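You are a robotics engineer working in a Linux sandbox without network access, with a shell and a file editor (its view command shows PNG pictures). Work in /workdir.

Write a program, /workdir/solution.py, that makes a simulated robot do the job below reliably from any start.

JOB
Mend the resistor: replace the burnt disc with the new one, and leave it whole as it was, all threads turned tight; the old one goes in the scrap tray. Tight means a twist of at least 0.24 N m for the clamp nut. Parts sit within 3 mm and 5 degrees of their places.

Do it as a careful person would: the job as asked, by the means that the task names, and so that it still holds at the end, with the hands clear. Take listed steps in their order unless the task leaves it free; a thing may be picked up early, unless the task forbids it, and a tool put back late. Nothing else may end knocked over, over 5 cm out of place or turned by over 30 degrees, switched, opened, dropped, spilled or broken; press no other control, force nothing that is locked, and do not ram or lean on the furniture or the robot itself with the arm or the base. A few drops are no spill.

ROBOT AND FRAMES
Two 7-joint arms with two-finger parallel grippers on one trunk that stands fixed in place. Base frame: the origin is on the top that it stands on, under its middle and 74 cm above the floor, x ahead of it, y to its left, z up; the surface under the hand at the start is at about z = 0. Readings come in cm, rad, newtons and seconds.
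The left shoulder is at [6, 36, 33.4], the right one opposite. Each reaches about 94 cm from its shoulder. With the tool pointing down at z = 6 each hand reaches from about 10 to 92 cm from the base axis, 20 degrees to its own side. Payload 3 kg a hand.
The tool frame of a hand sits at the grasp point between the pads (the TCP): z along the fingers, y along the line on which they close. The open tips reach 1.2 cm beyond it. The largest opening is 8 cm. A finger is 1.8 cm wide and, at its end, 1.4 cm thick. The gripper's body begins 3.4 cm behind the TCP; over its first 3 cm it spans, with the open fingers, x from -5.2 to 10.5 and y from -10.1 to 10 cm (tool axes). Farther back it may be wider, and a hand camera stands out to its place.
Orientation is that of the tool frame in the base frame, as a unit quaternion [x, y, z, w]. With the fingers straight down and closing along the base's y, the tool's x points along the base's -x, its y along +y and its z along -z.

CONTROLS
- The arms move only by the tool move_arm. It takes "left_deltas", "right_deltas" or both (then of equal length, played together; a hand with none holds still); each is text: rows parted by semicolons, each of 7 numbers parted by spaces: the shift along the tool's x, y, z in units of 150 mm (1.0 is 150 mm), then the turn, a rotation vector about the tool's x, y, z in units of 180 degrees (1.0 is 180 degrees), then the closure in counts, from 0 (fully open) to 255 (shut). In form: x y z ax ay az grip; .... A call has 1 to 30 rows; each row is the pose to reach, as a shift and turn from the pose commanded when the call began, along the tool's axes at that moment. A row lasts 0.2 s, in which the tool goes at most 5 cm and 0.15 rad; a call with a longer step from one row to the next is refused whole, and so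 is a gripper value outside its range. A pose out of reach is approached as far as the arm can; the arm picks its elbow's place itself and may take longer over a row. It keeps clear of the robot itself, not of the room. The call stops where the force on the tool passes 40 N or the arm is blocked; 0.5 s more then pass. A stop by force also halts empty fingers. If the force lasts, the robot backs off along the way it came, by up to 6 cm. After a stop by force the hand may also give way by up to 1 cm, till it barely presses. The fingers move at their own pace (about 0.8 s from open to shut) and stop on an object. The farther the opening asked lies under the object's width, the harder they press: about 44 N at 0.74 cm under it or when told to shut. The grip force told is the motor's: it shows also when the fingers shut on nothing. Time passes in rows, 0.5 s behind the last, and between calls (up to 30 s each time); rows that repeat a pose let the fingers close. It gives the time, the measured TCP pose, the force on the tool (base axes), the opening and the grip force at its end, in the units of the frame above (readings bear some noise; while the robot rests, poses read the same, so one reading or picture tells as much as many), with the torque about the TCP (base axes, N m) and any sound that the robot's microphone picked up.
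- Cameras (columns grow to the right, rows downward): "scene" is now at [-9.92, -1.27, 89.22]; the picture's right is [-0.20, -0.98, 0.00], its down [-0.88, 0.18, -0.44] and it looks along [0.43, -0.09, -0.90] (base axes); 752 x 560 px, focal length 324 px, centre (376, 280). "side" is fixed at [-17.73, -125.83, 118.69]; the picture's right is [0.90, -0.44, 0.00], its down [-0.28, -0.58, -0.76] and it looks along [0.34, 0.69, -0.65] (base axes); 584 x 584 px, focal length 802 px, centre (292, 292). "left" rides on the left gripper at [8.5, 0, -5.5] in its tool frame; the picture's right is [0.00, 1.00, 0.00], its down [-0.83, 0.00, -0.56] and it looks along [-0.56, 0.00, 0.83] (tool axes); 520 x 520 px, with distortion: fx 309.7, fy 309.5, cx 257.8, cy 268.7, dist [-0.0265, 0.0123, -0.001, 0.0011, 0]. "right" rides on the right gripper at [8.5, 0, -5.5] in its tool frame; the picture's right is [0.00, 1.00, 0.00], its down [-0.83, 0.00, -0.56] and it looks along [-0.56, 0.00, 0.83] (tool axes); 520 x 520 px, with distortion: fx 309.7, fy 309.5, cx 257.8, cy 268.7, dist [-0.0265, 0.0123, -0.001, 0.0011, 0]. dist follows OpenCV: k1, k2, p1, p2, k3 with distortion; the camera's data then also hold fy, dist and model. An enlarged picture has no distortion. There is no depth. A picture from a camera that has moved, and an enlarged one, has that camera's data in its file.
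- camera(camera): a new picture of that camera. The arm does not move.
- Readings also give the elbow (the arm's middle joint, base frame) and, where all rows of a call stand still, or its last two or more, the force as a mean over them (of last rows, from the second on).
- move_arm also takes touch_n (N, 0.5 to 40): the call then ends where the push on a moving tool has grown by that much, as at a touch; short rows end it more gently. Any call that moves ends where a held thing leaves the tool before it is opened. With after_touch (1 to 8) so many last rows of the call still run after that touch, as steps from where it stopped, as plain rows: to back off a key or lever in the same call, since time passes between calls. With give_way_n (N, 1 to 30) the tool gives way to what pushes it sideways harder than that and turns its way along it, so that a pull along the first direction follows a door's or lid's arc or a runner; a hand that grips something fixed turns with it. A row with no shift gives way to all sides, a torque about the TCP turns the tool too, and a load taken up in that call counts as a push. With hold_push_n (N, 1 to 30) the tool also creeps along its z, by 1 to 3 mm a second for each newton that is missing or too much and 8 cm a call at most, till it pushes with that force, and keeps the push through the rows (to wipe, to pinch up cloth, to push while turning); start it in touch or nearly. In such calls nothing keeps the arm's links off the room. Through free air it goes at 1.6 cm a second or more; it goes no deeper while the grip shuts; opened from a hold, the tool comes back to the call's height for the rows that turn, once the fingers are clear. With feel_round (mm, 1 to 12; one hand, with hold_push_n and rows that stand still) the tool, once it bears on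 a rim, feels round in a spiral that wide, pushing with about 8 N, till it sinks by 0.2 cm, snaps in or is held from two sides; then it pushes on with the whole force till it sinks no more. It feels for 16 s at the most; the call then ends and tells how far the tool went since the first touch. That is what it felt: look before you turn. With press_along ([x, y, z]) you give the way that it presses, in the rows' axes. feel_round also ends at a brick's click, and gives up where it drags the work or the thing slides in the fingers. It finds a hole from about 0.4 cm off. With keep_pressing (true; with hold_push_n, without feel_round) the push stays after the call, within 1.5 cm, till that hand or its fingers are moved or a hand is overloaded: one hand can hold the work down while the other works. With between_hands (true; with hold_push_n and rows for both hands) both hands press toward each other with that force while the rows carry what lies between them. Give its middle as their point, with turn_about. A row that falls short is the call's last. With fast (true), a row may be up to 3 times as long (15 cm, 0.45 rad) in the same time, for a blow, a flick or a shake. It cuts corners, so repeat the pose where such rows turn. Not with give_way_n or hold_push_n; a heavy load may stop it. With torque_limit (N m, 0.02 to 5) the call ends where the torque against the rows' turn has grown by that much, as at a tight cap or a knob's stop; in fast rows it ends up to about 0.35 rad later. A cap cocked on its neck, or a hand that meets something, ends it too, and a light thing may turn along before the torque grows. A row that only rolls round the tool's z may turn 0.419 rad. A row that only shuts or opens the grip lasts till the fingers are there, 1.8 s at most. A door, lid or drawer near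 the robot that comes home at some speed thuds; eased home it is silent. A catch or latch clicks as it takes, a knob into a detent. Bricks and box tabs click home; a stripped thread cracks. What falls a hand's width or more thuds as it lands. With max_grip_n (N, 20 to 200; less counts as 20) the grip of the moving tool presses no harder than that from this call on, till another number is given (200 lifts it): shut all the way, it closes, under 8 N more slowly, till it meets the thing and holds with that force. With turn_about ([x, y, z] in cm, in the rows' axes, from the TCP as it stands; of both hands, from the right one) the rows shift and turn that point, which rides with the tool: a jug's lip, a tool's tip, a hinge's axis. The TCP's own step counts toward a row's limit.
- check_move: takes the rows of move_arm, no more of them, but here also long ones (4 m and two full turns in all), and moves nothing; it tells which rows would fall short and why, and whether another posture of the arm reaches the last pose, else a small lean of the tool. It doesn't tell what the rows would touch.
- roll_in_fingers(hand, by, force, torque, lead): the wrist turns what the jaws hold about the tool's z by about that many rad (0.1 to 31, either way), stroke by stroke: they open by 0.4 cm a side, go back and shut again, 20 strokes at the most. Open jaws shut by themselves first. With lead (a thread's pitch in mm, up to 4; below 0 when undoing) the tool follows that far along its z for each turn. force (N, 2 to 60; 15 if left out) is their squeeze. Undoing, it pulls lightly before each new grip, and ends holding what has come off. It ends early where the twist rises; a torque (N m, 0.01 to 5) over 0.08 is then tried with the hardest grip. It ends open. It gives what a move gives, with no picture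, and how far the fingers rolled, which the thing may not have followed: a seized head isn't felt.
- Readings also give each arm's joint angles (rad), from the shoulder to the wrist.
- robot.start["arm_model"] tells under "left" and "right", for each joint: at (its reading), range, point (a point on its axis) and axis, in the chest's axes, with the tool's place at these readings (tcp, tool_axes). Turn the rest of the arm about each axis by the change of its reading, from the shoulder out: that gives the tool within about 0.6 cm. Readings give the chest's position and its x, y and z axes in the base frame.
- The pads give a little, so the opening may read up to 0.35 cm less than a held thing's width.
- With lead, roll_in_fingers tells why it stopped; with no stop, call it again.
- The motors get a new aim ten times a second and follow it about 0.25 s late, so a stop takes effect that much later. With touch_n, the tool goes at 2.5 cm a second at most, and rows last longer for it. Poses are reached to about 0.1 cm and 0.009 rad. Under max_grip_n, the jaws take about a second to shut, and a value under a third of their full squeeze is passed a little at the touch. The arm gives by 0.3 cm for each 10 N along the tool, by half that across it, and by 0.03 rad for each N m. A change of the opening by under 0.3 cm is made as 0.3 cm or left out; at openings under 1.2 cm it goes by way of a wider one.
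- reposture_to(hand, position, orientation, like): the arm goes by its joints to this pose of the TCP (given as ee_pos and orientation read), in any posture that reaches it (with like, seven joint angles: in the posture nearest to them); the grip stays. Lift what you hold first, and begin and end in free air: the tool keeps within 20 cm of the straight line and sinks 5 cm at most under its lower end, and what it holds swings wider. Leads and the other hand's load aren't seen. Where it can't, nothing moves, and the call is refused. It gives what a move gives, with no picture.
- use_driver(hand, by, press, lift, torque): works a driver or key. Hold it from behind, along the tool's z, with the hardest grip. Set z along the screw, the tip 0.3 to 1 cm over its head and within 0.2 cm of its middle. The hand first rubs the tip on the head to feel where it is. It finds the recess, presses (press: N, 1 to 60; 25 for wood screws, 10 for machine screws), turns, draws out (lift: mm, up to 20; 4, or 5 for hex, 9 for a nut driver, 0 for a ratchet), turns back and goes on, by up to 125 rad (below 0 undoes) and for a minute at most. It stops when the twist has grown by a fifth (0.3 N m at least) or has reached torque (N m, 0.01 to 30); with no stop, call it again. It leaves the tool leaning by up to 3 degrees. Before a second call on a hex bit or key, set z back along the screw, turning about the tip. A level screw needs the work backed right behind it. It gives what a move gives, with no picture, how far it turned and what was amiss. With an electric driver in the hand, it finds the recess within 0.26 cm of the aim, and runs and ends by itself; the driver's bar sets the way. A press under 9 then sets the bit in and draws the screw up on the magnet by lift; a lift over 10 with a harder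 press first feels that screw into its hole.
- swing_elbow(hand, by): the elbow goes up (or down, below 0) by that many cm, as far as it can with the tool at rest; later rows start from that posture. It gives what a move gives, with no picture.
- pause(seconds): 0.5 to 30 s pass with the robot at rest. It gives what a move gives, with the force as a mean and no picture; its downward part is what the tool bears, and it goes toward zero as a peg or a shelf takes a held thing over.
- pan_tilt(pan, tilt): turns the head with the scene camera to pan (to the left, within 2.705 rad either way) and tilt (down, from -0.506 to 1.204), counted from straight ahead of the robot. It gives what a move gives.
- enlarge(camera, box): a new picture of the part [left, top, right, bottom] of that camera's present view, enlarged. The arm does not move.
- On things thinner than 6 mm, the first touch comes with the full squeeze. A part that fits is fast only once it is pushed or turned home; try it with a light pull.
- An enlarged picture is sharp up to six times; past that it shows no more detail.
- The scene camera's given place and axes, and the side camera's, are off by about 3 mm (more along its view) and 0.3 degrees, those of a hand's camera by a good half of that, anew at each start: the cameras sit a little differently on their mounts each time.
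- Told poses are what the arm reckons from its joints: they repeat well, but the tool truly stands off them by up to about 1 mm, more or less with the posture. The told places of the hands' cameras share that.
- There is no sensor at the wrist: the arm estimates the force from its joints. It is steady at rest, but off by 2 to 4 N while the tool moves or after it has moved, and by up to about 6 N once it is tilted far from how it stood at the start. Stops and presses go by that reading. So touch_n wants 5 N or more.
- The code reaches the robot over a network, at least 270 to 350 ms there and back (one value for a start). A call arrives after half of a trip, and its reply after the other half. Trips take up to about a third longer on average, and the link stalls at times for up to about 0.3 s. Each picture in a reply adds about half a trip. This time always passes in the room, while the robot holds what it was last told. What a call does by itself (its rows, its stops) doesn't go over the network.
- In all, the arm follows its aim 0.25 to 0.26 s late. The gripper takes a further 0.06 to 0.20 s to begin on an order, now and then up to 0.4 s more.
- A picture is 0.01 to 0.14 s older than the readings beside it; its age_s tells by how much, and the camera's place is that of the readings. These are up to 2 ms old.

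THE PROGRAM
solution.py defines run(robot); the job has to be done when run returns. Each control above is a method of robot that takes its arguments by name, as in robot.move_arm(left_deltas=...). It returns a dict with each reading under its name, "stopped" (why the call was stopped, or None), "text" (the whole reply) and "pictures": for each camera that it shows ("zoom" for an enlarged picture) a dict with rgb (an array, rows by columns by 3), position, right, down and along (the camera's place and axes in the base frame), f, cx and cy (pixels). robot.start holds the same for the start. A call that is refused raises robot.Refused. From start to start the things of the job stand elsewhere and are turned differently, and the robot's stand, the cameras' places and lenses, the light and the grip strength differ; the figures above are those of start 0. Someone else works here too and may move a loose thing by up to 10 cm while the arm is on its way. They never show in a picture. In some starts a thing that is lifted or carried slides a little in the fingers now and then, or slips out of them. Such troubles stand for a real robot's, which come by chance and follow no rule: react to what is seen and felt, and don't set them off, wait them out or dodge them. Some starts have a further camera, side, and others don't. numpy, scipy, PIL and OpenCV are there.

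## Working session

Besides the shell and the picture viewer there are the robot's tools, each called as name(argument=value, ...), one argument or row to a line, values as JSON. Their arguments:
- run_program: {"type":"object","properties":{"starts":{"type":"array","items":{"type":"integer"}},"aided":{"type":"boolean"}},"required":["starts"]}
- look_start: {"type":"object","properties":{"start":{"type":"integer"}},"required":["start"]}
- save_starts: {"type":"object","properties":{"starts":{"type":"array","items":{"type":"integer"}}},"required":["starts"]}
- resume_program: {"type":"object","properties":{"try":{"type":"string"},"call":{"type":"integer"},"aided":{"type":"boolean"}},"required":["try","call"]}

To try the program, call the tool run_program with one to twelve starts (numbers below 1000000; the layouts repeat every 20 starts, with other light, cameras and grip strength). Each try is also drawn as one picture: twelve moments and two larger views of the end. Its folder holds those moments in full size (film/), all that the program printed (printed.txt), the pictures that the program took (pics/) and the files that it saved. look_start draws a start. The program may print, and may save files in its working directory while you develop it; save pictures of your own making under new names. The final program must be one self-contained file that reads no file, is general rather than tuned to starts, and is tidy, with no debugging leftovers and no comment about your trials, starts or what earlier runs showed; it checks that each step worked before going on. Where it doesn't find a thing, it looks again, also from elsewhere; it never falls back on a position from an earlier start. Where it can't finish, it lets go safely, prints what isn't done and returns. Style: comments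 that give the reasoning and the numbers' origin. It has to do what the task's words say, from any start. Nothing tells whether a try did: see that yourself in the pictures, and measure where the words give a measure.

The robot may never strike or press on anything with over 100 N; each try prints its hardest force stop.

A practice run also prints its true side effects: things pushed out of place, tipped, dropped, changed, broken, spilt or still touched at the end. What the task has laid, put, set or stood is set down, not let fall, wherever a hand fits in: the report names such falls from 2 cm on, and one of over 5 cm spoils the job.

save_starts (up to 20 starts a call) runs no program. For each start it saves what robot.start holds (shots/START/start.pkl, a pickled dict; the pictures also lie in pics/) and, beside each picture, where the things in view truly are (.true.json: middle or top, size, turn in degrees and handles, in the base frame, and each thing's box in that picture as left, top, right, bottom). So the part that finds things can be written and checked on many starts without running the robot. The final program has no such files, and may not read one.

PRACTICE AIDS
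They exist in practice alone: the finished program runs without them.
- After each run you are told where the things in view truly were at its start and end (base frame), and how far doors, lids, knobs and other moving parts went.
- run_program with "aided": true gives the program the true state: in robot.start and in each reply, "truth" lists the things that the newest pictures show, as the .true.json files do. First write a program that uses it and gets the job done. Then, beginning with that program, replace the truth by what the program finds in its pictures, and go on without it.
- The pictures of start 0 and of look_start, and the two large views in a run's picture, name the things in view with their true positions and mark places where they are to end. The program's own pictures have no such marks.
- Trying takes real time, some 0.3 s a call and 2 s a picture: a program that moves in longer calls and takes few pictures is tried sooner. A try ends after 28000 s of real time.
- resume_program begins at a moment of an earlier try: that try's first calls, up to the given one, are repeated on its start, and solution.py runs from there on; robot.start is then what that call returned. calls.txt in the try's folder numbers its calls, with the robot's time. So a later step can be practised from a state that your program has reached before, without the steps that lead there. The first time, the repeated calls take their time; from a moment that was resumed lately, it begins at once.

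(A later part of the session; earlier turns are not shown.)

```bash
cd /workdir && cat build.sh && wc -l src/*.py && cat src/a_head.py
```

```text
#!/bin/bash
cd /workdir
cat src/a_head.py src/b_vision.py src/c_plan.py src/d_arm.py src/e_job.py > solution.py
[ "$1" = dev ] && cat src/z_dev.py >> solution.py
python3 -c "import ast;ast.parse(open('/workdir/solution.py').read())" && wc -l solution.py
   99 src/a_head.py
  275 src/b_vision.py
  158 src/c_plan.py
  168 src/d_arm.py
  653 src/e_job.py
   19 src/t_aim.py
   35 src/t_check.py
   12 src/t_escape.py
   16 src/t_fake.py
   26 src/t_feel.py
   18 src/t_map.py
   28 src/t_pop.py
    6 src/t_press.py
   27 src/t_probe.py
   15 src/t_twist.py
   81 src/z_dev.py
 1636 total
"""Replace the burnt disc of the pulse resistor.

The nut is undone, the parts above the burnt disc are lifted off the rod and set on the mat, the
burnt disc goes into the scrap tray, and the new disc and the other parts go back in their order.
The head camera finds things to about a centimetre. The hand cameras then measure them to a few
tenths of a millimetre, by fitting each part's known outline to the edges in the picture.

Lengths are in cm, in the base frame. Angles of the tool (yaw, lean) are in degrees.
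"""
from contextlib import suppress
from dataclasses import dataclass

import cv2
import numpy as np
from scipy.spatial.transform import Rotation

UP = np.array([0.0, 0.0, 1.0])


class Setback(Exception):
    """A step did not work; it is tried again after a new look at everything."""


class Trouble(Exception):
    """The job cannot go on."""


# ----------------------------------------------------------------------------------------------
# The things of the job. Sizes are those of the parts, as measured in close-up pictures.
# ----------------------------------------------------------------------------------------------

@dataclass(frozen=True)
class Kind:
    """A round part. Heights count from its underside."""
    radius: float
    height: float
    drums: tuple     # its solid body, as cylinders (radius, from height, to height)
    rings: tuple     # the circles that show as edges (radius, height)
    colour: str      # of its flat faces; the rims mirror the mat
    hold: float      # TCP height of an upright hand: the fingertips stay off what lies under it

    @property
    def shape(self):
        return self.drums, self.rings


BORE = 0.55
NUT = Kind(1.66, 1.9, ((1.0, 0.0, 0.5), (1.66, 0.5, 1.9)),      # a 12-sided knob on a collar
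           ((1.66, 0.5), (1.66, 1.9), (0.41, 1.9)), "dark", 1.65)
PLATE = Kind(2.0, 1.2, ((2.0, 0.0, 1.2),), ((2.0, 0.0), (2.0, 1.2), (BORE, 1.2)), "brass", 1.45)
FIN = Kind(2.72, 1.4, ((2.72, 0.0, 1.4),), ((2.72, 0.0), (2.72, 1.4), (BORE, 1.4)), "grey", 1.45)
DISC_BODY = ((2.2, 0.1, 2.1), (2.1, 0.0, 2.2))                  # its edges are chamfered by 1 mm
DISC_EDGES = ((2.2, 0.1), (2.2, 2.1), (2.1, 2.2), (BORE, 2.2))
DISC = Kind(2.2, 2.2, DISC_BODY, DISC_EDGES, "grey", 2.15)
BURNT = Kind(2.2, 2.2, DISC_BODY, DISC_EDGES, "dark", 2.15)

SEAT = 5.0                                            # the stack begins this high, on the insulator
ROD_TOP = 17.1
ROD = ((0.5, SEAT, 15.3), (0.36, 15.3, ROD_TOP))      # a sleeve, then an M8 stud
STUD_TIP = ((0.4, ROD_TOP - 0.12), (0.3, ROD_TOP))    # the two edges of its chamfer
PITCH = 0.125
FOOT, TRAY, DISH = (10.0, 13.0, 1.0), (12.0, 13.0, 3.0), (12.0, 13.0, 1.6)   # depth, width, height
LEAFLET = (13.5, 42.0, 26.5)                          # an A3 sheet that leans back by its depth
POLE = 4.0                                            # radius of the head's pole, at the origin
MAT_COLOUR = np.array([70.0, 100.0, 80.0])            # as the cameras show it in plain light


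def unit(vector):
    return vector / np.linalg.norm(vector, axis=-1, keepdims=True)


def heading(degrees):
    return np.array([np.cos(np.radians(degrees)), np.sin(np.radians(degrees)), 0.0])


def circle(radius):
    return radius * np.array([heading(degrees) for degrees in range(0, 360, 10)])


def turned(degrees):
    """The matrix of a turn about the upright."""
    return Rotation.from_rotvec(UP * np.radians(degrees)).as_matrix()


def flat(point):
    return np.array([point[0], point[1], 0.0])


def grid(reach, step):
    """Level offsets on a square grid, out to this reach."""
    line = np.arange(-round(reach / step), round(reach / step) + 1) * step
    x, y = np.meshgrid(line, line, indexing="ij")
    return np.stack([x.ravel(), y.ravel(), np.zeros(x.size)], axis=1)


def on_mat(points, radius):
    """Where a thing of this radius can lie: within the mat, and beside the robot's pole."""
    x, y = points[..., 0], points[..., 1]
    return (x > -5) & (x < 70) & (np.abs(y) < 58) & (np.hypot(x, y) > POLE + radius)
```

```bash
cd /workdir && cat src/b_vision.py
```

```text
# ----------------------------------------------------------------------------------------------
# Seeing
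# ----------------------------------------------------------------------------------------------

GOOD_FIT = 0.7     # a true outline has an edge nearly all along it, a chance one on about half


class View:
    """An enlarged picture (these have no distortion) with its camera."""

    def __init__(self, picture, shift=0.0, gain=1.0):
        # The mat tells the light's strength and tint; where little of it shows, the given gain holds.
        rgb = np.asarray(picture["rgb"], float)
        greenish = (rgb[..., 1] > 1.15 * rgb[..., 0]) & (rgb[..., 1] > 1.05 * rgb[..., 2])
        self.gain = MAT_COLOUR / np.median(rgb[greenish], axis=0) if greenish.mean() > 0.15 else gain
        self.rgb = (rgb * self.gain).astype(np.float32)
        self.eye = np.asarray(picture["position"], float) + shift
        self.axes = np.array([picture["right"], picture["down"], picture["along"]], float)
        self.f = picture["f"]
        self.centre = np.array([picture["cx"], picture["cy"]]) - 0.5
        self.size = np.array(self.rgb.shape[1::-1])
        self._blurred = {}

    def pixels(self, points):
        local = (points - self.eye) @ self.axes.T
        return self.centre + self.f * local[..., :2] / np.maximum(local[..., 2:], 0.1)

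    def scale(self, point):
        """Pixels per cm at this point."""
        return self.f / max((point - self.eye) @ self.axes[2], 1.0)

    def shows(self, pixels):
        return np.all((pixels >= 2) & (pixels <= self.size - 3), axis=-1)

    def box_round(self, point, radius):
        """The part of this picture to enlarge; beyond six times there is no more detail."""
        half = self.size * np.clip(radius * self.scale(point) / self.size[1], 1 / 12, 1 / 2)
        middle = np.clip(self.pixels(point), half, self.size - half)
        return np.rint(np.r_[middle - half, middle + half]).astype(int).tolist()

    def read(self, image, pixels):
        column, row = np.moveaxis(np.clip(np.rint(pixels), 0, self.size - 1).astype(int), -1, 0)
        return image[row, column]

    def share_of(self, colour, points):
        return has_colour(self.read(self.rgb, self.pixels(points)), colour).mean()

    def tones(self, blur):
        """The blurred logarithm of the colours: its steps are the same in dim and bright light."""
        blur = round(max(blur, 1.0) * 2) / 2
        if blur not in self._blurred:
            self._blurred[blur] = cv2.GaussianBlur(np.log(self.rgb + 15), (0, 0), blur)
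        return self._blurred[blur], blur


def has_colour(rgb, name):
    """Colour classes by channel ratios, which shadows leave nearly unchanged.

    In plain light a sound face is about 110 bright and a burnt one 50: "black" parts the two.
    "grey" and "dark" are wider, for pictures whose exposure is not known.
    """
    r, g, b = np.moveaxis(np.asarray(rgb, float) + 4, -1, 0)
    top, low = np.maximum(np.maximum(r, g), b), np.minimum(np.minimum(r, g), b)
    mat = (g > 1.22 * r) & (g > 1.02 * b)
    return {"mat": mat,
            "red": r > 2.0 * g,
            "brass": (r > 1.6 * b) & (g > 1.35 * b) & (r < 2.0 * g) & ~mat,
            "grey": (top < 1.45 * low) & (top > 55) & ~mat,
            "white": (top < 1.4 * low) & (low > 120),
            "dark": (top < 92) & ~mat,
            "black": (top < 78) & ~mat}[name]


def frame_about(axis):
    """A rotation matrix whose third column is this axis."""
    first = unit(np.cross(np.eye(3)[np.argmin(np.abs(axis))], axis))
    return np.stack([first, np.cross(axis, first), axis], axis=1)


def in_sight(points, eye, drums):
    """Which points no drum hides from the eye; all in the drums' own frame."""
    ray = eye - points
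    rise = np.where(np.abs(ray[:, 2]) < 1e-6, 1e-6, ray[:, 2])
    nearest = -np.sum(points[:, :2] * ray[:, :2], 1) / (np.sum(ray[:, :2] ** 2, 1) + 1e-9)
    seen = np.ones(len(points), bool)
    for radius, low, high in drums:
        # The drum is shrunk by 0.2 mm, so that it does not hide the points on its own skin.
        ends = np.sort([(low + 0.02 - points[:, 2]) / rise, (high - 0.02 - points[:, 2]) / rise], 0)
        first, last = np.maximum(ends[0], 0), np.minimum(ends[1], 1)
        closest = points[:, :2] + np.clip(nearest, first, last)[:, None] * ray[:, :2]
        seen &= (first >= last) | (np.hypot(*closest.T) > radius - 0.02)
    return seen


def outline(shape, base, axis, eye, spacing=0.15):
    """Points and tangents along those edges of a round body that the eye can see."""
    drums, rings = shape
    frame = frame_about(axis)
    eye = (eye - base) @ frame
    points, tangents = [], []
    for radius, z in rings:
        a = np.linspace(0, 2 * np.pi, int(2 * np.pi * max(radius, 0.9) / spacing), endpoint=False)
        points.append(np.stack([radius * np.cos(a), radius * np.sin(a), np.full_like(a, z)], 1))
        tangents.append(np.stack([-np.sin(a), np.cos(a), np.zeros_like(a)], 1))
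    away, bearing = np.hypot(eye[0], eye[1]), np.arctan2(eye[1], eye[0])
    steepness = away / np.linalg.norm(eye - UP * rings[-1][1])
    for radius, low, high in drums:
        if away > radius + 1 and radius > 1:
            z = np.arange(low + 0.2, high - 0.15, spacing / steepness)
            for a in bearing + np.array([-1, 1]) * np.arccos(radius / away):
                points.append(np.outer(z, UP) + radius * np.array([np.cos(a), np.sin(a), 0]))
                tangents.append(np.tile(UP, (len(z), 1)))
    points, tangents = np.vstack(points), np.vstack(tangents)
    seen = in_sight(points, eye, drums)
    return base + points[seen] @ frame.T, tangents[seen] @ frame.T


def across_edge(view, points, tangents):
    along = unit(view.pixels(points + 0.01 * tangents) - view.pixels(points) + 1e-9)
    return np.stack([-along[:, 1], along[:, 0]], axis=1)


def edge_scores(view, shape, base, axis, offsets, step):
    """For each offset of the body, how well the picture's edges run along its outline (0 to 1)."""
    points, tangents = outline(shape, base, axis, view.eye, spacing=0.3)
    tones, blur = view.tones(0.6 * step * view.scale(points.mean(0)))
    pixels = view.pixels(points + offsets[:, None])

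    def step_along(direction):
        ahead, behind = (view.read(tones, pixels + s * blur * direction) for s in (1, -1))
        return np.linalg.norm(ahead - behind, axis=-1)

    # Busy print has steps in all directions; a true edge has none along itself.
    normal = across_edge(view, points, tangents)
    contrast = np.maximum(step_along(normal) - step_along(normal[:, ::-1] * [1, -1]), 0)
    shown = view.shows(pixels)
    return np.sum(shown * contrast / (contrast + 0.15), 1) / np.maximum(shown.sum(1), len(points) / 2)


def nearest_edges(view, pixels, normal, window):
    """How many pixels along each normal the likeliest edge lies, and whether there is one."""
    tones, blur = view.tones(window / 6)
    ticks = np.arange(-int(window) - 2, int(window) + 3)
    line = (pixels[:, None] + ticks[:, None] * normal[:, None]).astype(np.float32)
    profile = cv2.remap(tones, line, None, cv2.INTER_LINEAR, borderMode=cv2.BORDER_REPLICATE)
    slope = np.linalg.norm(np.gradient(profile, axis=1), axis=-1) * (blur + 1)
    before, here, after = slope[:, :-2], slope[:, 1:-1], slope[:, 2:]
    merit = (here >= before) * (here > after) * (here > 0.04) * here / (here + 0.1)
    merit = merit * np.exp(-(ticks[1:-1] / window) ** 2)
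    pick = np.arange(len(pixels)), merit.argmax(1)
    bend = before[pick] - 2 * here[pick] + after[pick] - 1e-9
    return ticks[1:-1][pick[1]] + 0.5 * (before[pick] - after[pick]) / bend, merit[pick] > 0


@dataclass
class Fit:
    base: np.ndarray      # middle of the underside
    axis: np.ndarray
    share: float          # of the outline that has an edge on it


def refine(view, shape, base, axis, height_doubt, hinge=None):
    """Draw the outline onto the picture's edges: robust least squares in a narrowing window.

    The body may shift freely in the level plane, by about height_doubt upward, and, where a hinge
    direction is given, tip about that.
    """
    start, tipped, top = base, 0.0, shape[1][-1][1]
    for window_cm in (0.25, 0.18, 0.12, 0.09, 0.06, 0.05, 0.04):
        points, tangents = outline(shape, base, axis, view.eye)
        shown = view.shows(view.pixels(points))
        if shown.sum() < 40:
            return Fit(base, axis, 0.0)
        points, tangents = points[shown], tangents[shown]
        pivot, pixels = base + top * axis, view.pixels(points)
        scale = view.scale(pivot)
        window = max(window_cm * scale, 2.0)
        normal = across_edge(view, points, tangents)
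        miss, found = nearest_edges(view, pixels, normal, window)
        motions = [*np.eye(3), np.zeros(3) if hinge is None else np.cross(hinge, points - pivot)]
        rates = np.stack([np.sum((view.pixels(points + 0.01 * m) - pixels) * normal, 1) / 0.01
                          for m in motions], axis=1)
        # Neighbouring edge points err together, so each counts as if it were 1 mm uncertain.
        prior = (0.1 * scale / np.array([5.0, 5.0, height_doubt, 0.15])) ** 2
        so_far, change = np.r_[base - start, tipped], np.zeros(4)
        for _ in range(4):
            weight = found / (1 + (3 * (miss - rates @ change) / window) ** 2) ** 2
            change = np.linalg.solve((rates.T * weight) @ rates + np.diag(prior),
                                     (rates.T * weight) @ miss - prior * so_far)
        if hinge is not None:
            axis, tipped = Rotation.from_rotvec(hinge * change[3]).apply(axis), tipped + change[3]
        base = pivot + change[:3] - top * axis
    on_edge = found & (np.abs(miss - rates @ change) < max(0.04 * scale, 1.0))
    return Fit(base, axis, on_edge.mean())


def fit_near(view, shape, base, reach, height_doubt=0.1, axis=UP):
    """The best fits of a body within reach of this place, the likeliest first."""
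    step = 0.3
    tiles = grid(max(reach - 2, 0), 5.0)      # the outline changes little within one tile
    offsets = grid(min(reach, 2.4), step)
    peaks = []
    for tile in base + tiles:
        if view.shows(view.pixels(tile + axis * shape[1][-1][1])):
            scores = edge_scores(view, shape, tile, axis, offsets, step)
            for _ in range(2):
                best = offsets[scores.argmax()]
                peaks.append((scores.max(), tile + best))
                scores = scores * (np.linalg.norm(offsets - best, axis=1) > 1.5 * step)
    peaks.sort(key=lambda peak: -peak[0])
    places = [base] + [place for _, place in peaks[:3 + int(reach / 2)]]
    fits = [refine(view, shape, place, axis, height_doubt) for place in places]
    if height_doubt > 0.1:
        # Nearer or farther along the line of sight, the outline can catch on the wrong edges.
        best = max(fits, key=lambda fit: fit.share).base
        sight = unit(best + axis * shape[1][-1][1] - view.eye)
        fits += [refine(view, shape, best + sight * by, axis, height_doubt)
                 for by in (-0.6, -0.3, 0.3, 0.6)]
    return sorted(fits, key=lambda fit: -fit.share)


def face_of(kind, base):
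    """Points on the upper face of a part."""
    return base + UP * kind.height + circle(0.7 * kind.radius)


def fits_of(view, kind, near, reach, height_doubt):
    """Where parts of this kind lie within reach of this place, the likeliest first."""
    return [fit.base for fit in fit_near(view, kind.shape, near, reach, height_doubt)
            if fit.share > GOOD_FIT and view.share_of(kind.colour, face_of(kind, fit.base)) > 0.5]


def rectangle(depth, width, z):
    """Points round a level rectangle."""
    ticks = np.linspace(-0.5, 0.5, 6)
    border = [(a, b) for a in ticks for b in ticks if max(abs(a), abs(b)) == 0.5]
    return np.array([(a * depth, b * width, z) for a, b in border])


def box_marks(size, colour):
    """Its colour just inside a box's outline, and mat just outside."""
    depth, width, height = size
    inside = [rectangle(depth - inset, width - inset, height / 2) for inset in (1.4, 4.0)]
    return (np.vstack(inside), colour), (rectangle(depth + 2, width + 2, height / 2), "mat")


def leaflet_marks():
    """Paper on the leaning sheet, and mat before its foot and beside its lower half."""
    depth, width, height = LEAFLET

    def on_sheet(ups, acrosses):
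        return [((u - 0.5) * depth, a * width, u * height) for u in ups for a in acrosses]

    across = np.linspace(-0.48, 0.48, 9)
    before = [(-depth / 2 - 1.0, a * width, 0) for a in across]
    return ((np.array(on_sheet((0.03, 0.25, 0.5, 0.95), across)), "white"),
            (np.array(before + on_sheet((0.05, 0.15, 0.25, 0.35), (-0.525, 0.525))), "mat"))


def match_marks(view, marks, near, reach):
    """Where on the mat, and how turned, the marks best meet their colours; and how well (0 to 1)."""
    layers = [cv2.GaussianBlur(has_colour(view.rgb, name).astype(np.float32), (0, 0),
                               0.4 * view.scale(near)) for _, name in marks]
    yaw, turn = 0.0, 90.0
    for step, turn_step in ((1.5, 10.0), (0.5, 3.0), (0.2, 1.0)):
        places, yaws = near + grid(reach, step), yaw + np.arange(-turn, turn + 0.1, turn_step)
        places = places[on_mat(places, FOOT[1] / 2)]
        scores = np.ones((len(yaws), len(places)))
        for score, angle in zip(scores, yaws):
            for (points, _), layer in zip(marks, layers):
                pixels = view.pixels(places[:, None] + points @ turned(angle).T)
                score *= np.mean(view.read(layer, pixels) * view.shows(pixels), axis=1)
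        row, column = np.unravel_index(scores.argmax(), scores.shape)
        near, yaw, reach, turn = places[column], yaws[row], 1.5 * step, turn_step
    return near, yaw, scores.max()
```

```bash
cd /workdir && cat src/c_plan.py
```

```text
# ----------------------------------------------------------------------------------------------
# Planning: from which side the hand comes
# ----------------------------------------------------------------------------------------------

TRAVEL = 22.5      # TCP height on the way: a held disc then passes 2.8 cm over the nut


@dataclass(frozen=True)
class Pose:
    """At lean 0 the fingers point down; with lean the hand tips toward its yaw, camera uppermost."""
    point: np.ndarray
    yaw: float
    lean: float = 0.0

    @property
    def axes(self):
        return Rotation.from_euler("ZY", [self.yaw, 180 + self.lean], degrees=True).as_matrix()

    def at(self, point):
        return Pose(point, self.yaw, self.lean)

    def at_height(self, z):
        return self.at(flat(self.point) + z * UP)

    def above(self, rise):
        return self.at(self.point + rise * UP)

    def toward(self, other, share):
        return Pose(self.point + share * (other.point - self.point),
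                    self.yaw + share * (other.yaw - self.yaw),
                    self.lean + share * (other.lean - self.lean))


def route(start, goal):
    """The corners of the way to a pose: up, across over everything on the mat, and down."""
    return [pose.at_height(max(pose.point[2], TRAVEL)) for pose in (start, goal)] + [goal]


def waypoints(start, goal):
    """The same way in steps short enough to be checked."""
    up, across, _ = route(start, goal)
    return [up.toward(across, k / 8) for k in range(9)] + [across.toward(goal, 0.5), goal]


@dataclass
class Solid:
    """An upright box or round post that the hand has to keep clear of."""
    centre: np.ndarray        # of its underside
    yaw: float
    size: tuple               # depth, width, height
    radius: float = 0.0       # added on all sides: a post is a box of no depth and width
    hollow: bool = False      # only its walls count

    def level_gap(self, points):
        beyond = np.abs((points - self.centre) @ turned(self.yaw))[..., :2] - np.array(self.size[:2]) / 2
        return np.linalg.norm(np.maximum(beyond, 0), axis=-1) + np.minimum(beyond.max(-1), 0) - self.radius

    def gap(self, points):
        level = self.level_gap(points)
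        if self.hollow:
            level = np.abs(level + 0.2) - 0.2
        half = self.size[2] / 2
        beyond = np.stack([level, np.abs(points[..., 2] - self.centre[2] - half) - half], axis=-1)
        return np.linalg.norm(np.maximum(beyond, 0), axis=-1) + np.minimum(beyond.max(-1), 0)


def post(centre, radius, height):
    return Solid(np.asarray(centre, float), 0.0, (0.0, 0.0, height), radius)


def leaflet_solids(centre, yaw):
    """The leaning sheet as a flight of steps with a margin; its stand ends 6 cm behind its top."""
    depth, width, height = LEAFLET
    return [Solid(centre + heading(yaw) * (3 + low * depth / 2) + UP * low * height, yaw,
                  ((1 - low) * depth + 6, width, height / 8), radius=1.5)
            for low in np.arange(8) / 8]


def hand_balls(opening):
    """The hand as balls (x, y, z, radius) in the tool frame, from its given sizes and pictures."""
    fingers = [(0, side * (opening / 2 + out), z, radius)
               for side in (-1, 1) for out, z, radius in ((0.7, 0.2, 1.0), (1.2, -2.0, 1.4))]
    palm = [(x, y, -4.6, 1.2) for x in (-1, 1) for y in np.linspace(-9, 9, 9)]
    ridge = [(x, y, z, 1.05) for x, z in ((-2.9, -4.8), (-4.4, -5.2))      # opposite the camera
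             for y in np.linspace(-7, 7, 9)]
    body = [(0, y, -8.5, 3.2) for y in np.linspace(-7, 7, 5)]
    camera = [(8.8, 0, -6.2, 2.3), (5.5, 0, -9.0, 2.0)]
    wrist = [(0, 0, z, 4.6) for z in (-13, -17, -21, -25)]
    return np.array(fingers + palm + ridge + body + camera + wrist, float)


class Linkage:
    """The arm's joints, worked out for many postures at once."""

    def __init__(self, start, side):
        self.model = {key: np.array(value, float) for key, value in start["arm_model"][side].items()}
        self.chest = np.array(start["chest position"], float), np.array(start["chest axes"], float).T

    def forward(self, angles):
        """The TCP, the tool's axes, and each joint's point and axis."""
        shift, turn = (np.repeat([part], len(angles), axis=0) for part in self.chest)
        joints, axes = [], []
        for point, axis, change in zip(self.model["point"], unit(self.model["axis"]),
                                       (angles - self.model["at"]).T):
            joints.append(shift + turn @ point)
            axes.append(turn @ axis)
            turn = turn @ Rotation.from_rotvec(np.outer(change, axis)).as_matrix()
            shift = joints[-1] - turn @ point
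        return (shift + turn @ self.model["tcp"], turn @ self.model["tool_axes"].T,
                np.stack(joints, axis=1), np.stack(axes, axis=1))

    def leeway(self, angles):
        """How far each joint is from its nearer stop, in rad."""
        low, high = self.model["range"].T
        return np.minimum(angles - low, high - angles)

    def reach(self, angles, points, tools):
        """Damped least squares toward these poses; gives the angles and the miss in cm."""
        lever = 30.0      # cm per rad, to weigh turns against shifts
        low, high = self.model["range"].T
        for _ in range(12):
            tcp, tool, joints, axes = self.forward(angles)
            twist = Rotation.from_matrix(tools @ tool.transpose(0, 2, 1)).as_rotvec()
            error = np.hstack([(points - tcp) / lever, twist])[..., None]
            rates = np.dstack([np.cross(axes, tcp[:, None] - joints) / lever, axes]).transpose(0, 2, 1)
            inverse = np.linalg.solve(rates @ rates.transpose(0, 2, 1) + 1e-3 * np.eye(6),
                                      rates).transpose(0, 2, 1)
            # The spare freedom goes to keeping off the stops and keeping the elbow up.
            wish = 0.2 * np.sign(low + high - 2 * angles) * np.exp(-4 * self.leeway(angles))
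            wish[:, 2] -= 0.05 * angles[:, 2]
            change = wish + (inverse @ (error - rates @ wish[..., None]))[..., 0]
            change /= np.maximum(np.abs(change).max(axis=1, keepdims=True) / 0.2, 1)
            angles = np.clip(angles + change, low, high)
        return angles, lever * np.linalg.norm(error[..., 0], axis=1)

    def rehearse(self, angles, ways, opening, solids):
        """For each way (a list of poses): the least gap to any solid, and the least leeway."""
        angles = np.tile(angles, (len(ways), 1))
        balls = hand_balls(opening)
        # The forearm is 12 cm thick, and the arm may put it 2 cm from where it is reckoned here.
        # Toward the wrist it bulges to one side, where the sixth joint's housing stands out 13 cm.
        up, out = np.array([(0, 0), (0.25, 0), (0.5, 0), (0, 8), (0.25, 5)]).T[..., None]
        radii = np.r_[balls[:, 3], np.full(len(up), 8.0)]
        gap, leeway = np.full((2, len(ways)), np.inf)
        for poses in zip(*ways):
            points = np.array([pose.point for pose in poses])
            tools = np.array([pose.axes for pose in poses])
            angles, miss = self.reach(angles, points, tools)
            _, _, joints, axes = self.forward(angles)
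            elbow, wrist = joints[:, 3:4], joints[:, 5:6]
            forearm = wrist + up * (elbow - wrist) + out * axes[:, 5:6]
            centres = np.hstack([points[:, None] + balls[:, :3] @ tools.transpose(0, 2, 1), forearm])
            gaps = [(solid.gap(centres) - radii).min(axis=1) for solid in solids]
            gap = np.min([gap, forearm[..., 2].min(axis=1) - radii[-1], *gaps], axis=0)
            leeway = np.minimum(leeway, np.where(miss < 1.0, self.leeway(angles).min(axis=1), -1))
        return gap, leeway
```

```bash
cd /workdir && cat src/d_arm.py
```

```text
# ----------------------------------------------------------------------------------------------
# Moving
# ----------------------------------------------------------------------------------------------

ROW_SHIFT, ROW_TURN, ROW_ROLL = 4.5, 0.135, 0.4     # cm and rad: a little under the limits of a row
CALL_ROWS = 23                                      # keeps the turn of one call under 180 degrees
TOUCH = 6.0                                         # N: above the 2 to 4 N by which the reading errs
GIVE = 0.03                                         # cm for each N along the tool
STILL = (0, 0, 0), (0, 0, 0)                        # a row without shift or turn


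class Arm:
    """One arm with its gripper and hand camera."""

    def __init__(self, robot, side):
        self.robot, self.side, self.reply = robot, side, robot.start
        self.linkage = Linkage(robot.start, side)
        self.shoulder = self.linkage.model["point"][0]
        self.first_view = View(robot.start["pictures"][side])
        self.first_point, self.first_axes = self.point, self.axes
        self.first_angles = self.reading("joint angles")
        self.aim = self.point                # where the TCP is told to be; rows count from there
        self.camera_error = np.zeros(3)      # in the tool frame: by this it sees things out of place
        self.camera_gain = self.first_view.gain
        self.opening = float(self.reading("gripper_width"))
        self.held_width = 0.0

    def reading(self, name):
        return np.array(self.reply[f"{self.side}_{name}"], float)

    @property
    def point(self):
        return self.reading("ee_pos")

    @property
    def axes(self):
        return Rotation.from_quat(self.reading("orientation")).as_matrix()

    def bearing(self, point):
        """The direction from the shoulder to a point, in degrees."""
        x, y, _ = point - self.shoulder
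        return np.degrees(np.arctan2(y, x))

    @property
    def pose(self):
        """The measured pose. Its yaw counts on past 180 degrees: the last joint tells how far."""
        model, (_, across, along) = self.linkage.model, self.axes.T
        wrist = self.reading("joint angles")[6] * (model["axis"][6] @ model["tool_axes"][2])
        roughly = self.bearing(self.point) - np.degrees(wrist)
        yaw = roughly + (np.degrees(np.arctan2(-across[0], across[1])) - roughly + 180) % 360 - 180
        return Pose(self.point, yaw, np.degrees(np.arctan2(-along @ heading(yaw), -along[2])))

    def rows_to(self, poses):
        """These poses as rows: a shift in cm and a turn in rad, along the tool's present axes."""
        point, axes, turn, rows = self.aim, self.axes, np.zeros(3), []
        for pose in poses:
            # Past half a turn, the rotation vector has to grow on instead of flipping over.
            short = Rotation.from_matrix(axes.T @ pose.axes).as_rotvec()
            long = short - 2 * np.pi * unit(short + 1e-12)
            turn = short if np.linalg.norm(short - turn) < np.linalg.norm(long - turn) else long
            rows.append(((pose.point - point) @ axes, turn))
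        return rows

    def deltas(self, rows):
        closure = round(255 * max(1 - self.opening / 8, 0))
        lines = [" ".join(f"{n:.5f}" for n in (*np.divide(shift, 15), *np.divide(turn, np.pi)))
                 for shift, turn in rows]
        return {f"{self.side}_deltas": "; ".join(f"{line} {closure}" for line in lines)}

    def can_follow(self, poses):
        """Whether the joints allow this way, and it keeps clear of the robot itself."""
        return "fall short" not in self.robot.check_move(**self.deltas(self.rows_to(poses)))["text"]

    def play(self, rows, **options):
        """Run rows; True unless an asked touch or twist ended them."""
        self.reply = self.robot.move_arm(**self.deltas(rows), **options)
        self.aim = self.point
        if self.reading("gripper_width") < self.held_width - 0.8:
            self.held_width = 0.0
            raise Setback("the part slipped out of the fingers")
        if self.reply["stopped"] and not options:
            raise Setback(f"the arm was stopped ({self.reply['stopped']})")
        return not self.reply["stopped"]

    def play_on_the_spot(self, rows, **options):
        """The same, but keeping count of the aim: a load holds the TCP up to 5 mm off it."""
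        aim = self.aim + self.axes @ rows[-1][0]
        if free := self.play(rows, **options):
            self.aim = aim
        return free

    def move(self, *goals, step=ROW_SHIFT, **options):
        """Go straight through these poses; True unless an asked touch ended the move."""
        goals = list(goals)
        while goals:
            poses = [self.pose.at(self.aim)]
            while goals and len(poses) <= CALL_ROWS:
                last, goal, room = poses[-1], goals[0], CALL_ROWS + 1 - len(poses)
                turn = np.radians(np.hypot(goal.yaw - last.yaw, goal.lean - last.lean))
                count = int(max(np.linalg.norm(goal.point - last.point) / step, turn / ROW_TURN)) + 1
                poses += [last.toward(goal, (row + 1) / count) for row in range(min(count, room))]
                if count <= room:
                    goals.pop(0)
            if not self.play(self.rows_to(poses[1:]), **options):
                return False
            if not options and np.linalg.norm(self.point - poses[-1].point) > 1.0:
                raise Setback("the arm fell short of a pose")
        return True

    def travel(self, goal):
        self.move(*route(self.pose, goal))

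    def get_up(self):
        """Rise by feel; where the folded arm bars the way, step away from the shoulder and go on."""
        for _ in range(4):
            pose = self.pose
            untouched = self.move(pose.at_height(max(pose.point[2], TRAVEL)), touch_n=TOUCH)
            if self.point[2] > TRAVEL - 2:
                return
            if untouched:
                self.move(self.pose.at(self.point + 2 * heading(self.bearing(self.point))), touch_n=TOUCH)

    def reposture(self, goal):
        """Go to this pose by the joints, in the posture that the arm began in, if that can be done."""
        with suppress(self.robot.Refused):
            self.reply = self.robot.reposture_to(
                hand=self.side, position=goal.point.tolist(), like=self.first_angles.tolist(),
                orientation=Rotation.from_matrix(goal.axes).as_quat().tolist())
            self.aim = self.point

    def roll(self, degrees, step=ROW_ROLL, **options):
        """Turn about the fingers' own direction; pointing down, above 0 is anticlockwise."""
        angle = np.radians(degrees)
        turns = np.linspace(0, -angle, int(abs(angle) / step) + 2)
        return self.play_on_the_spot([((0, 0, 0), (0, 0, turn)) for turn in turns], **options)

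    def press(self, force):
        """Bear down on what the upright hand holds, by aiming as much deeper as the arm gives."""
        self.play_on_the_spot([((0, 0, GIVE * (force - self.reading("force")[2])), (0, 0, 0))])

    def relax(self):
        """Stop pressing, by aiming at where the hand is."""
        self.move(self.pose)

    def feel_for_hole(self):
        """Press the held part straight down, and spiral round until it slides on."""
        self.play([STILL, STILL], hold_push_n=8, feel_round=4, press_along=(-UP @ self.axes).tolist())

    def open(self, width):
        self.opening, self.held_width = width, 0.0
        self.play_on_the_spot([STILL])

    def grip(self, width):
        """Shut the fingers; True if they stop on a thing of this width (the pads give a little)."""
        self.open(0.0)
        if -0.5 < self.reading("gripper_width") - width < 0.2:
            self.held_width = width
        return self.held_width > 0

    def look(self, point, radius):
        """An enlarged picture of what lies within this radius of a point."""
        as_at_first = self.first_point + self.first_axes @ ((point - self.point) @ self.axes)
        reply = self.robot.enlarge(camera=self.side, box=self.first_view.box_round(as_at_first, radius))
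        view = View(reply["pictures"]["zoom"], -self.axes @ self.camera_error, self.camera_gain)
        self.camera_gain = view.gain
        return view
```

```bash
cd /workdir && sed -n 1,330p src/e_job.py
```

```text
# ----------------------------------------------------------------------------------------------
# The job
# ----------------------------------------------------------------------------------------------

HOME = np.array([36.0, 54.0, 44.0])   # of the left hand, the right one opposite: off the head's view
MIDDLE = np.array([35.0, 0.0, 0.0])   # of the mat
PALM = 3.4          # from the TCP back to the gripper's body
LEAN = 37.0         # low on the rod the palm would hit its tip; leaning, it passes 5 mm behind it
TRAY_LEAN = 30.0    # steeper, so that the hand's ridge stays 1 cm over the tray's rim
FLOOR = 0.4         # of the tray and of the dish
HOVER = 7.0         # from this far over its goal the hand takes its last look
PLAY = 1.4          # the open fingers stand this much wider than the part
NEAR_ROBOT = 16.0   # nothing is set down at a smaller x: the arms' columns stand there
FOLDED = 37.0       # nearer than this to its shoulder, the arm's elbow is close to its stop
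STRETCHED = 82.0    # farther than this from its shoulder, even the leaning hand does not get
PUSHED = 10.0       # how far somebody may move a loose thing
STACK_FIT = 0.5     # lower than GOOD_FIT: the rings have play, which costs a true fit many edges
TRIES = 8           # of each step

TIGHT = 0.24        # N m, as the job asks
TWIST_DOUBT = 0.1   # N m: how well the twist can be measured
NUT_PLAY = 0.9      # the fingers open by this much between two strokes
THREAD = 6 * PITCH  # the nut's way from where the thread takes to where it meets the plate
STROKE = 288.0      # degrees: what the wrist can turn, with 20 to spare at either end
FIRST_TURN = 160.0  # degrees: enough for the thread to hold the nut
BY_FEEL = 110.0     # degrees: more than the count of the turns can be out by
PUSH = 15.0         # N down on the nut: the loose foot then stands 0.7 N m instead of 0.45
LIGHT_PUSH = 10.0   # N: keeps the foot from rocking while the nut runs free


@dataclass(eq=False)
class Part:
    name: str
    kind: Kind
    where: str = "rod"           # or "mat" (the dish counts as that), "hand", "tray" or "lost"
    base: np.ndarray = None      # middle of its underside where it lies on the mat, or was lost
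    raised: float = 0.0          # the nut, over its seat on the rod
    lean: float = 0.0            # of the hand that holds it level
    bad_yaws: tuple = ()         # from where the hand failed to get it or to see it

    @property
    def width(self):
        return 2 * self.kind.radius

    def hold(self, lean):
        """The TCP's place from its underside. A leaning finger's corner hangs 1.5 cm under the TCP."""
        return UP * (max(self.kind.height - 0.3, 1.65) if lean else self.kind.hold)

    def lean_at(self, seat):
        """The lean that the hand needs to hold it at this height on the rod."""
        return 0.0 if seat + self.kind.hold + PALM > ROD_TOP + 0.5 else LEAN


class Job:
    def __init__(self, robot):
        self.robot = robot
        self.arm, self.idle_arm = Arm(robot, "right"), Arm(robot, "left")
        self.head = View(robot.start["pictures"]["scene"])
        self.stack = [Part(name, kind) for name, kind in (      # the order that the leaflet shows
            ("lowest disc", DISC), ("lower fin", FIN), ("middle disc", DISC), ("upper fin", FIN),
            ("top disc", DISC), ("pressure plate", PLATE), ("clamp nut", NUT))]
        self.nut, self.new_disc = self.stack[-1], Part("new disc", DISC, "mat")
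        self.parts = self.stack + [self.new_disc]
        self.rod = self.foot = self.tray = self.dish = self.leaflet = None
        self.bad_spots = []      # on the mat, where a part could not be set down or taken as wanted

    def mend(self):
        self.persist(self.get_ready)
        self.persist(self.calibrate)
        taken_off = []
        while not self.persist(self.burnt_is_on_top):
            taken_off.append(self.stack[-1])
            self.persist(self.bring, self.stack[-1], "mat")
        self.persist(self.bring, self.stack[-1], "tray")
        for part in [self.new_disc] + taken_off[::-1]:
            self.persist(self.bring, part, "rod")
        self.persist(self.tighten)
        self.go_home()

    def get_ready(self):
        self.idle_arm.travel(Pose(HOME, 0.0))
        self.survey()

    def persist(self, step, *arguments):
        """Do a step. After a setback, see anew where everything stands, and go on from there."""
        for tried in range(TRIES):
            try:
                if tried:
                    self.free_the_hand()
                    self.survey()
                return step(*arguments)
            except Setback as setback:
                print(f"Setback: {setback}.")
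        raise Trouble(f"a step failed {TRIES} times")

    def bring(self, part, goal):
        """Get a part to the mat, the tray or the rod, stage by stage from wherever it is."""
        for _ in range(TRIES):
            if part.where == goal:
                return
            if part.where == "lost":
                self.search(part)
            elif part.where == "rod":
                self.lift_off(part)
            elif part.where == "mat":
                self.pick_up(part, part.lean_at(self.top) if goal == "rod" else LEAN)
            else:
                {"mat": self.park, "tray": self.scrap, "rod": self.mount}[goal](part)
        raise Setback(f"the {part.name} does not get to the {goal}")

    @property
    def held(self):
        return next((part for part in self.parts if part.where == "hand"), None)

    def free_the_hand(self):
        """Keep a part that is safely in the hand; else open, so as not to drag the resistor along."""
        if part := self.held:
            point = self.arm.point
            at_rod = np.linalg.norm(flat(point) - self.rod) < 1.5 and point[2] < ROD_TOP + 1.3
            if at_rod or not self.arm.held_width:
                part.where, part.base = "lost", flat(point)
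        if not self.held:
            self.arm.open(max(self.arm.opening, 2 * FIN.radius + PLAY))

    def go_home(self):
        """Take the hand out of the head's view, and the arm out of any awkward posture."""
        home = Pose(HOME * [1, -1, 1], 0.0, self.held.lean if self.held else 0.0)
        if self.arm.can_follow(waypoints(self.arm.pose, home)):
            self.arm.travel(home)
        else:
            self.arm.get_up()
        if self.arm.point[2] > TRAVEL - 2:
            self.arm.reposture(home)

    # ---- Knowing where things are ----

    def overviews(self, near, radius):
        """Pictures of this part of the mat: from the head, then from the hand in three places."""
        self.go_home()
        reply = self.robot.enlarge(camera="scene", box=self.head.box_round(near, radius))
        yield View(reply["pictures"]["zoom"], gain=self.head.gain)
        for y in (-25.0, 0.0, 22.0):
            self.arm.travel(Pose(np.array([38.0, y, 40.0]), 0.0, LEAN))      # the camera looks down
            yield self.arm.look(near, radius)

    def survey(self):
        """Find the resistor, the tray, the dish and the leaflet."""
        wanted = {"resistor": box_marks(FOOT, "dark"), "tray": box_marks(TRAY, "red"),
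                  "dish": box_marks(DISH, "white"), "leaflet": leaflet_marks()}
        found = {}
        for view in self.overviews(MIDDLE, 48.0):
            for name in list(wanted):
                *place, score = match_marks(view, wanted[name], MIDDLE, 55.0)
                if score > 0.35:
                    found[name] = place
                    del wanted[name]
            if not wanted:
                break
        else:
            raise Trouble(f"the {' and the '.join(wanted)} could not be found")
        self.foot = Solid(*found["resistor"], FOOT)
        self.tray = Solid(*found["tray"], TRAY, hollow=True)
        self.dish = Solid(*found["dish"], DISH, hollow=True)
        self.leaflet = leaflet_solids(*found["leaflet"])
        # What the hand camera has measured is kept, unless it is off by more than a survey can be.
        if self.rod is None or np.linalg.norm(self.rod - self.foot.centre) > 1.8:
            self.rod = self.foot.centre
        if self.new_disc.base is None:
            self.new_disc.base = self.dish.centre + FLOOR * UP

    def floor_under(self, point):
        if self.foot.level_gap(point) < 0:
            return FOOT[2]
        return FLOOR if min(self.dish.level_gap(point), self.tray.level_gap(point)) < 0 else 0.0

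    def solids(self, but=None, stack=True):
        """All that the hand could knock against, except what it is after."""
        posts = [post(part.base, part.kind.radius, part.kind.height) for part in self.parts
                 if part.where == "mat" and part is not but]
        if stack:
            posts.append(post(self.rod, 3.5, 17.5))
        return [self.foot, self.tray, self.dish, *self.leaflet, *posts]

    @property
    def top(self):
        """The height at which the next part will lie on the rod."""
        return SEAT + sum(part.kind.height for part in self.stack)

    def fit_stack(self, height_doubt=0.05):
        """Look at the stack: where it stands, if it is as it ought to be now; and the picture."""
        drums, rings, z = list(ROD), [], SEAT
        for part in self.stack:
            z += part.raised
            drums += [(r, z + low, z + high) for r, low, high in part.kind.drums]
            rings += [(r, z + height) for r, height in part.kind.rings]
            z += part.kind.height
        view = self.arm.look(self.rod + UP * (z - 1), 5.0)
        fit = fit_near(view, (drums, rings), self.rod, 2.0, height_doubt)[0]
        if fit.share < STACK_FIT:
            raise Setback("the stack is not where or as it should be")
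        return fit.base, view

    def measure_rod(self):
        """Measure where the rod stands now: its foot is loose, and slides under small forces."""
        base, view = self.fit_stack()
        # The rings have 0.5 mm of play, so the stud's own tip tells best where the rod is.
        tip = refine(view, (ROD, STUD_TIP), flat(base), UP, 0.01)
        trusted = tip.share > GOOD_FIT and np.linalg.norm(flat(tip.base - base)) < 0.1
        self.rod = flat(tip.base if trusted and self.nut.where != "rod" else base)
        return view

    def calibrate(self):
        """See the stack from opposite sides: the camera's error cancels in the mean of the two."""
        seen = []
        for turn in (90, 180, 0):
            self.arm.travel(Pose(self.rod + UP * TRAVEL, self.stroke_yaw + turn))
            seen.append((self.fit_stack(height_doubt=0.3)[0], self.arm.axes))
            self.rod = flat(seen[-1][0])
        self.rod = flat(seen[1][0] + seen[2][0]) / 2
        errors = np.array([(base - self.rod) @ axes for base, axes in seen])
        if np.ptp(errors[:, :2], axis=0).max() > 0.2:
            raise Setback("the resistor moved while it was measured")
        self.arm.camera_error = errors.mean(axis=0)

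    def locate(self, part):
        """See from close by where the part lies, near its noted place."""
        near = flat(part.base) + UP * self.floor_under(part.base)
        view = self.arm.look(near + UP * part.kind.height / 2, part.kind.radius + 2.5)
        bases = fits_of(view, part.kind, near, 2.4, height_doubt=0.3)
        if not bases:
            part.where = "lost"
            raise Setback(f"the {part.name} is not where it was")
        part.base = bases[0] if abs(bases[0][2] - near[2]) > 0.25 else flat(bases[0]) + near[2] * UP
        on_red = view.share_of("red", part.base + circle(part.kind.radius + 0.6)) > 0.4
        part.where = "tray" if part.kind is BURNT and on_red else "mat"

    def search(self, part):
        """Find a part that slipped away or was moved: on the rod, near its last place, anywhere."""
        others = [other.base for other in self.parts if other.where in ("mat", "tray")]
        for near, reach in ((flat(part.base), 13.0), (MIDDLE, 45.0)):
            if np.linalg.norm(near - self.rod) < reach and self.fell_on_rod(part):
                return
            for view in self.overviews(near, reach + 3):
                for base in fits_of(view, part.kind, near, reach, height_doubt=0.3):
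                    taken = any(np.linalg.norm(flat(base - other)) < 2.0 for other in others)
                    if on_mat(base, part.kind.radius) and not taken:
                        part.where, part.base = "mat", base
                        return
        raise Setback(f"the {part.name} could not be found")

    def shows_on_rod(self, kind, height):
        """Look whether a part of this kind lies at this height on the rod."""
        seat = self.rod + UP * height
        bases = fits_of(self.arm.look(seat, 5.0), kind, seat, 1.0, height_doubt=0.3)
        return bool(bases) and abs(bases[0][2] - height) < 0.4

    def fell_on_rod(self, part):
        """Look whether the part lies in its place on the rod, and note it if so."""
        raised = THREAD if part is self.nut else 0.0
        pose = self.pose_at_rod(part, self.top)
        self.arm.travel(pose.at_height(TRAVEL))
        if self.shows_on_rod(part.kind, self.top + raised):
            part.where, part.raised = "rod", raised
            self.stack.append(part)
        else:
            part.bad_yaws += (pose.yaw,)      # the next look is from another side
        return part.where == "rod"

    # ---- Choosing poses ----

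    def lookout(self, pose, place):
        """Where the hand stops to look before it goes down; drawn back, to see past a held part."""
        above = pose.above(HOVER) if place == "mat" else pose.at_height(TRAVEL)
        back = (7.0 if pose.lean else 2.0) if self.held else 0.0
        return above.at(above.point + back * heading(pose.yaw))

    def visit(self, pose, place):
        """The way to a pose by its lookout, and straight up again."""
        lookout, above = self.lookout(pose, place), pose.above(HOVER)
        down = [lookout.toward(above, 0.5), above, above.toward(pose, 0.5), pose]
        up = [pose.toward(pose.at_height(TRAVEL + 3), k / 6) for k in range(1, 7)]
        return waypoints(self.arm.pose, lookout) + down + up

    def grips(self, part, base, lean, ahead=0.0):
        """Poses from all sides that hold the part at this place, or that far toward the hand's side."""
        return [Pose(base + part.hold(lean) + ahead * heading(yaw), yaw, lean)
                for yaw in self.stroke_yaw + np.arange(-15, 315, 15)]

    def best_of(self, poses, part, place, roomy=False):
        """The pose with most room for the hand and the joints; None if the hand can't get in and out."""
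        ways, yaws = [self.visit(pose, place) for pose in poses], np.array([pose.yaw for pose in poses])
        gap, leeway = self.arm.linkage.rehearse(self.arm.reading("joint angles"), ways, part.width + PLAY,
                                                self.solids(but=part, stack=place != "rod"))
        # Room beyond 1 cm and 0.5 rad is worth nothing more; then the shortest turn decides.
        merit = np.minimum(gap, 1) + np.sqrt(np.clip(leeway, 0, 0.5)) - (leeway < 0.01)
        merit -= np.abs(yaws - self.arm.pose.yaw) / 1000
        merit -= 0.4 * sum(np.abs(yaws - bad) < 20 for bad in part.bad_yaws)
        free = (gap > 0.8) & (leeway > 0.3) if roomy else gap > 0
        for best in np.argsort(-merit):
            if free[best] and self.arm.can_follow(ways[best]):
                return poses[best]
        return None

    def pose_at_rod(self, part, seat):
        if part is self.nut:
            return Pose(self.rod + UP * seat + part.hold(0.0), self.stroke_yaw + STROKE)
        pose = self.best_of(self.grips(part, self.rod + UP * seat, part.lean_at(seat)), part, "rod")
        if pose is None:
            raise Setback("the hand cannot get at the rod")
        return pose

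    def free_spot(self, part, next_lean):
        """A pose that sets the held part on bare mat, where it can be taken again with that lean."""
        spots = self.rod + grid(30.0, 3.0)
        shunned = self.solids() + [post(spot, 0.0, 0.0) for spot in self.bad_spots]
        room = np.min([solid.level_gap(spots) for solid in shunned], axis=0)
        spots = spots[(room > part.kind.radius + 3.5) & (spots[:, 0] > NEAR_ROBOT)]
        # Best near the resistor, but where the hand still gets at it after somebody has pushed it
        # aside. For that it has to be 17 cm from the other arm's column and 7 cm from the leaflet.
        own, other = (np.linalg.norm(spots - flat(arm.shoulder), axis=1)
                      for arm in (self.arm, self.idle_arm))
        lacks = [FOLDED - own, own + PUSHED - STRETCHED,
                 17 + PUSHED - other, 7 + PUSHED - self.leaflet[0].level_gap(spots)]
        cramped = np.maximum(lacks, 0).sum(axis=0)
        spots = spots[np.argsort(np.linalg.norm(spots - self.rod, axis=1) + 4 * cramped)]
        for roomy in (True, False):
            for spot in spots[:80]:
                pose = self.best_of(self.grips(part, spot, part.lean), part, "mat", roomy)
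```

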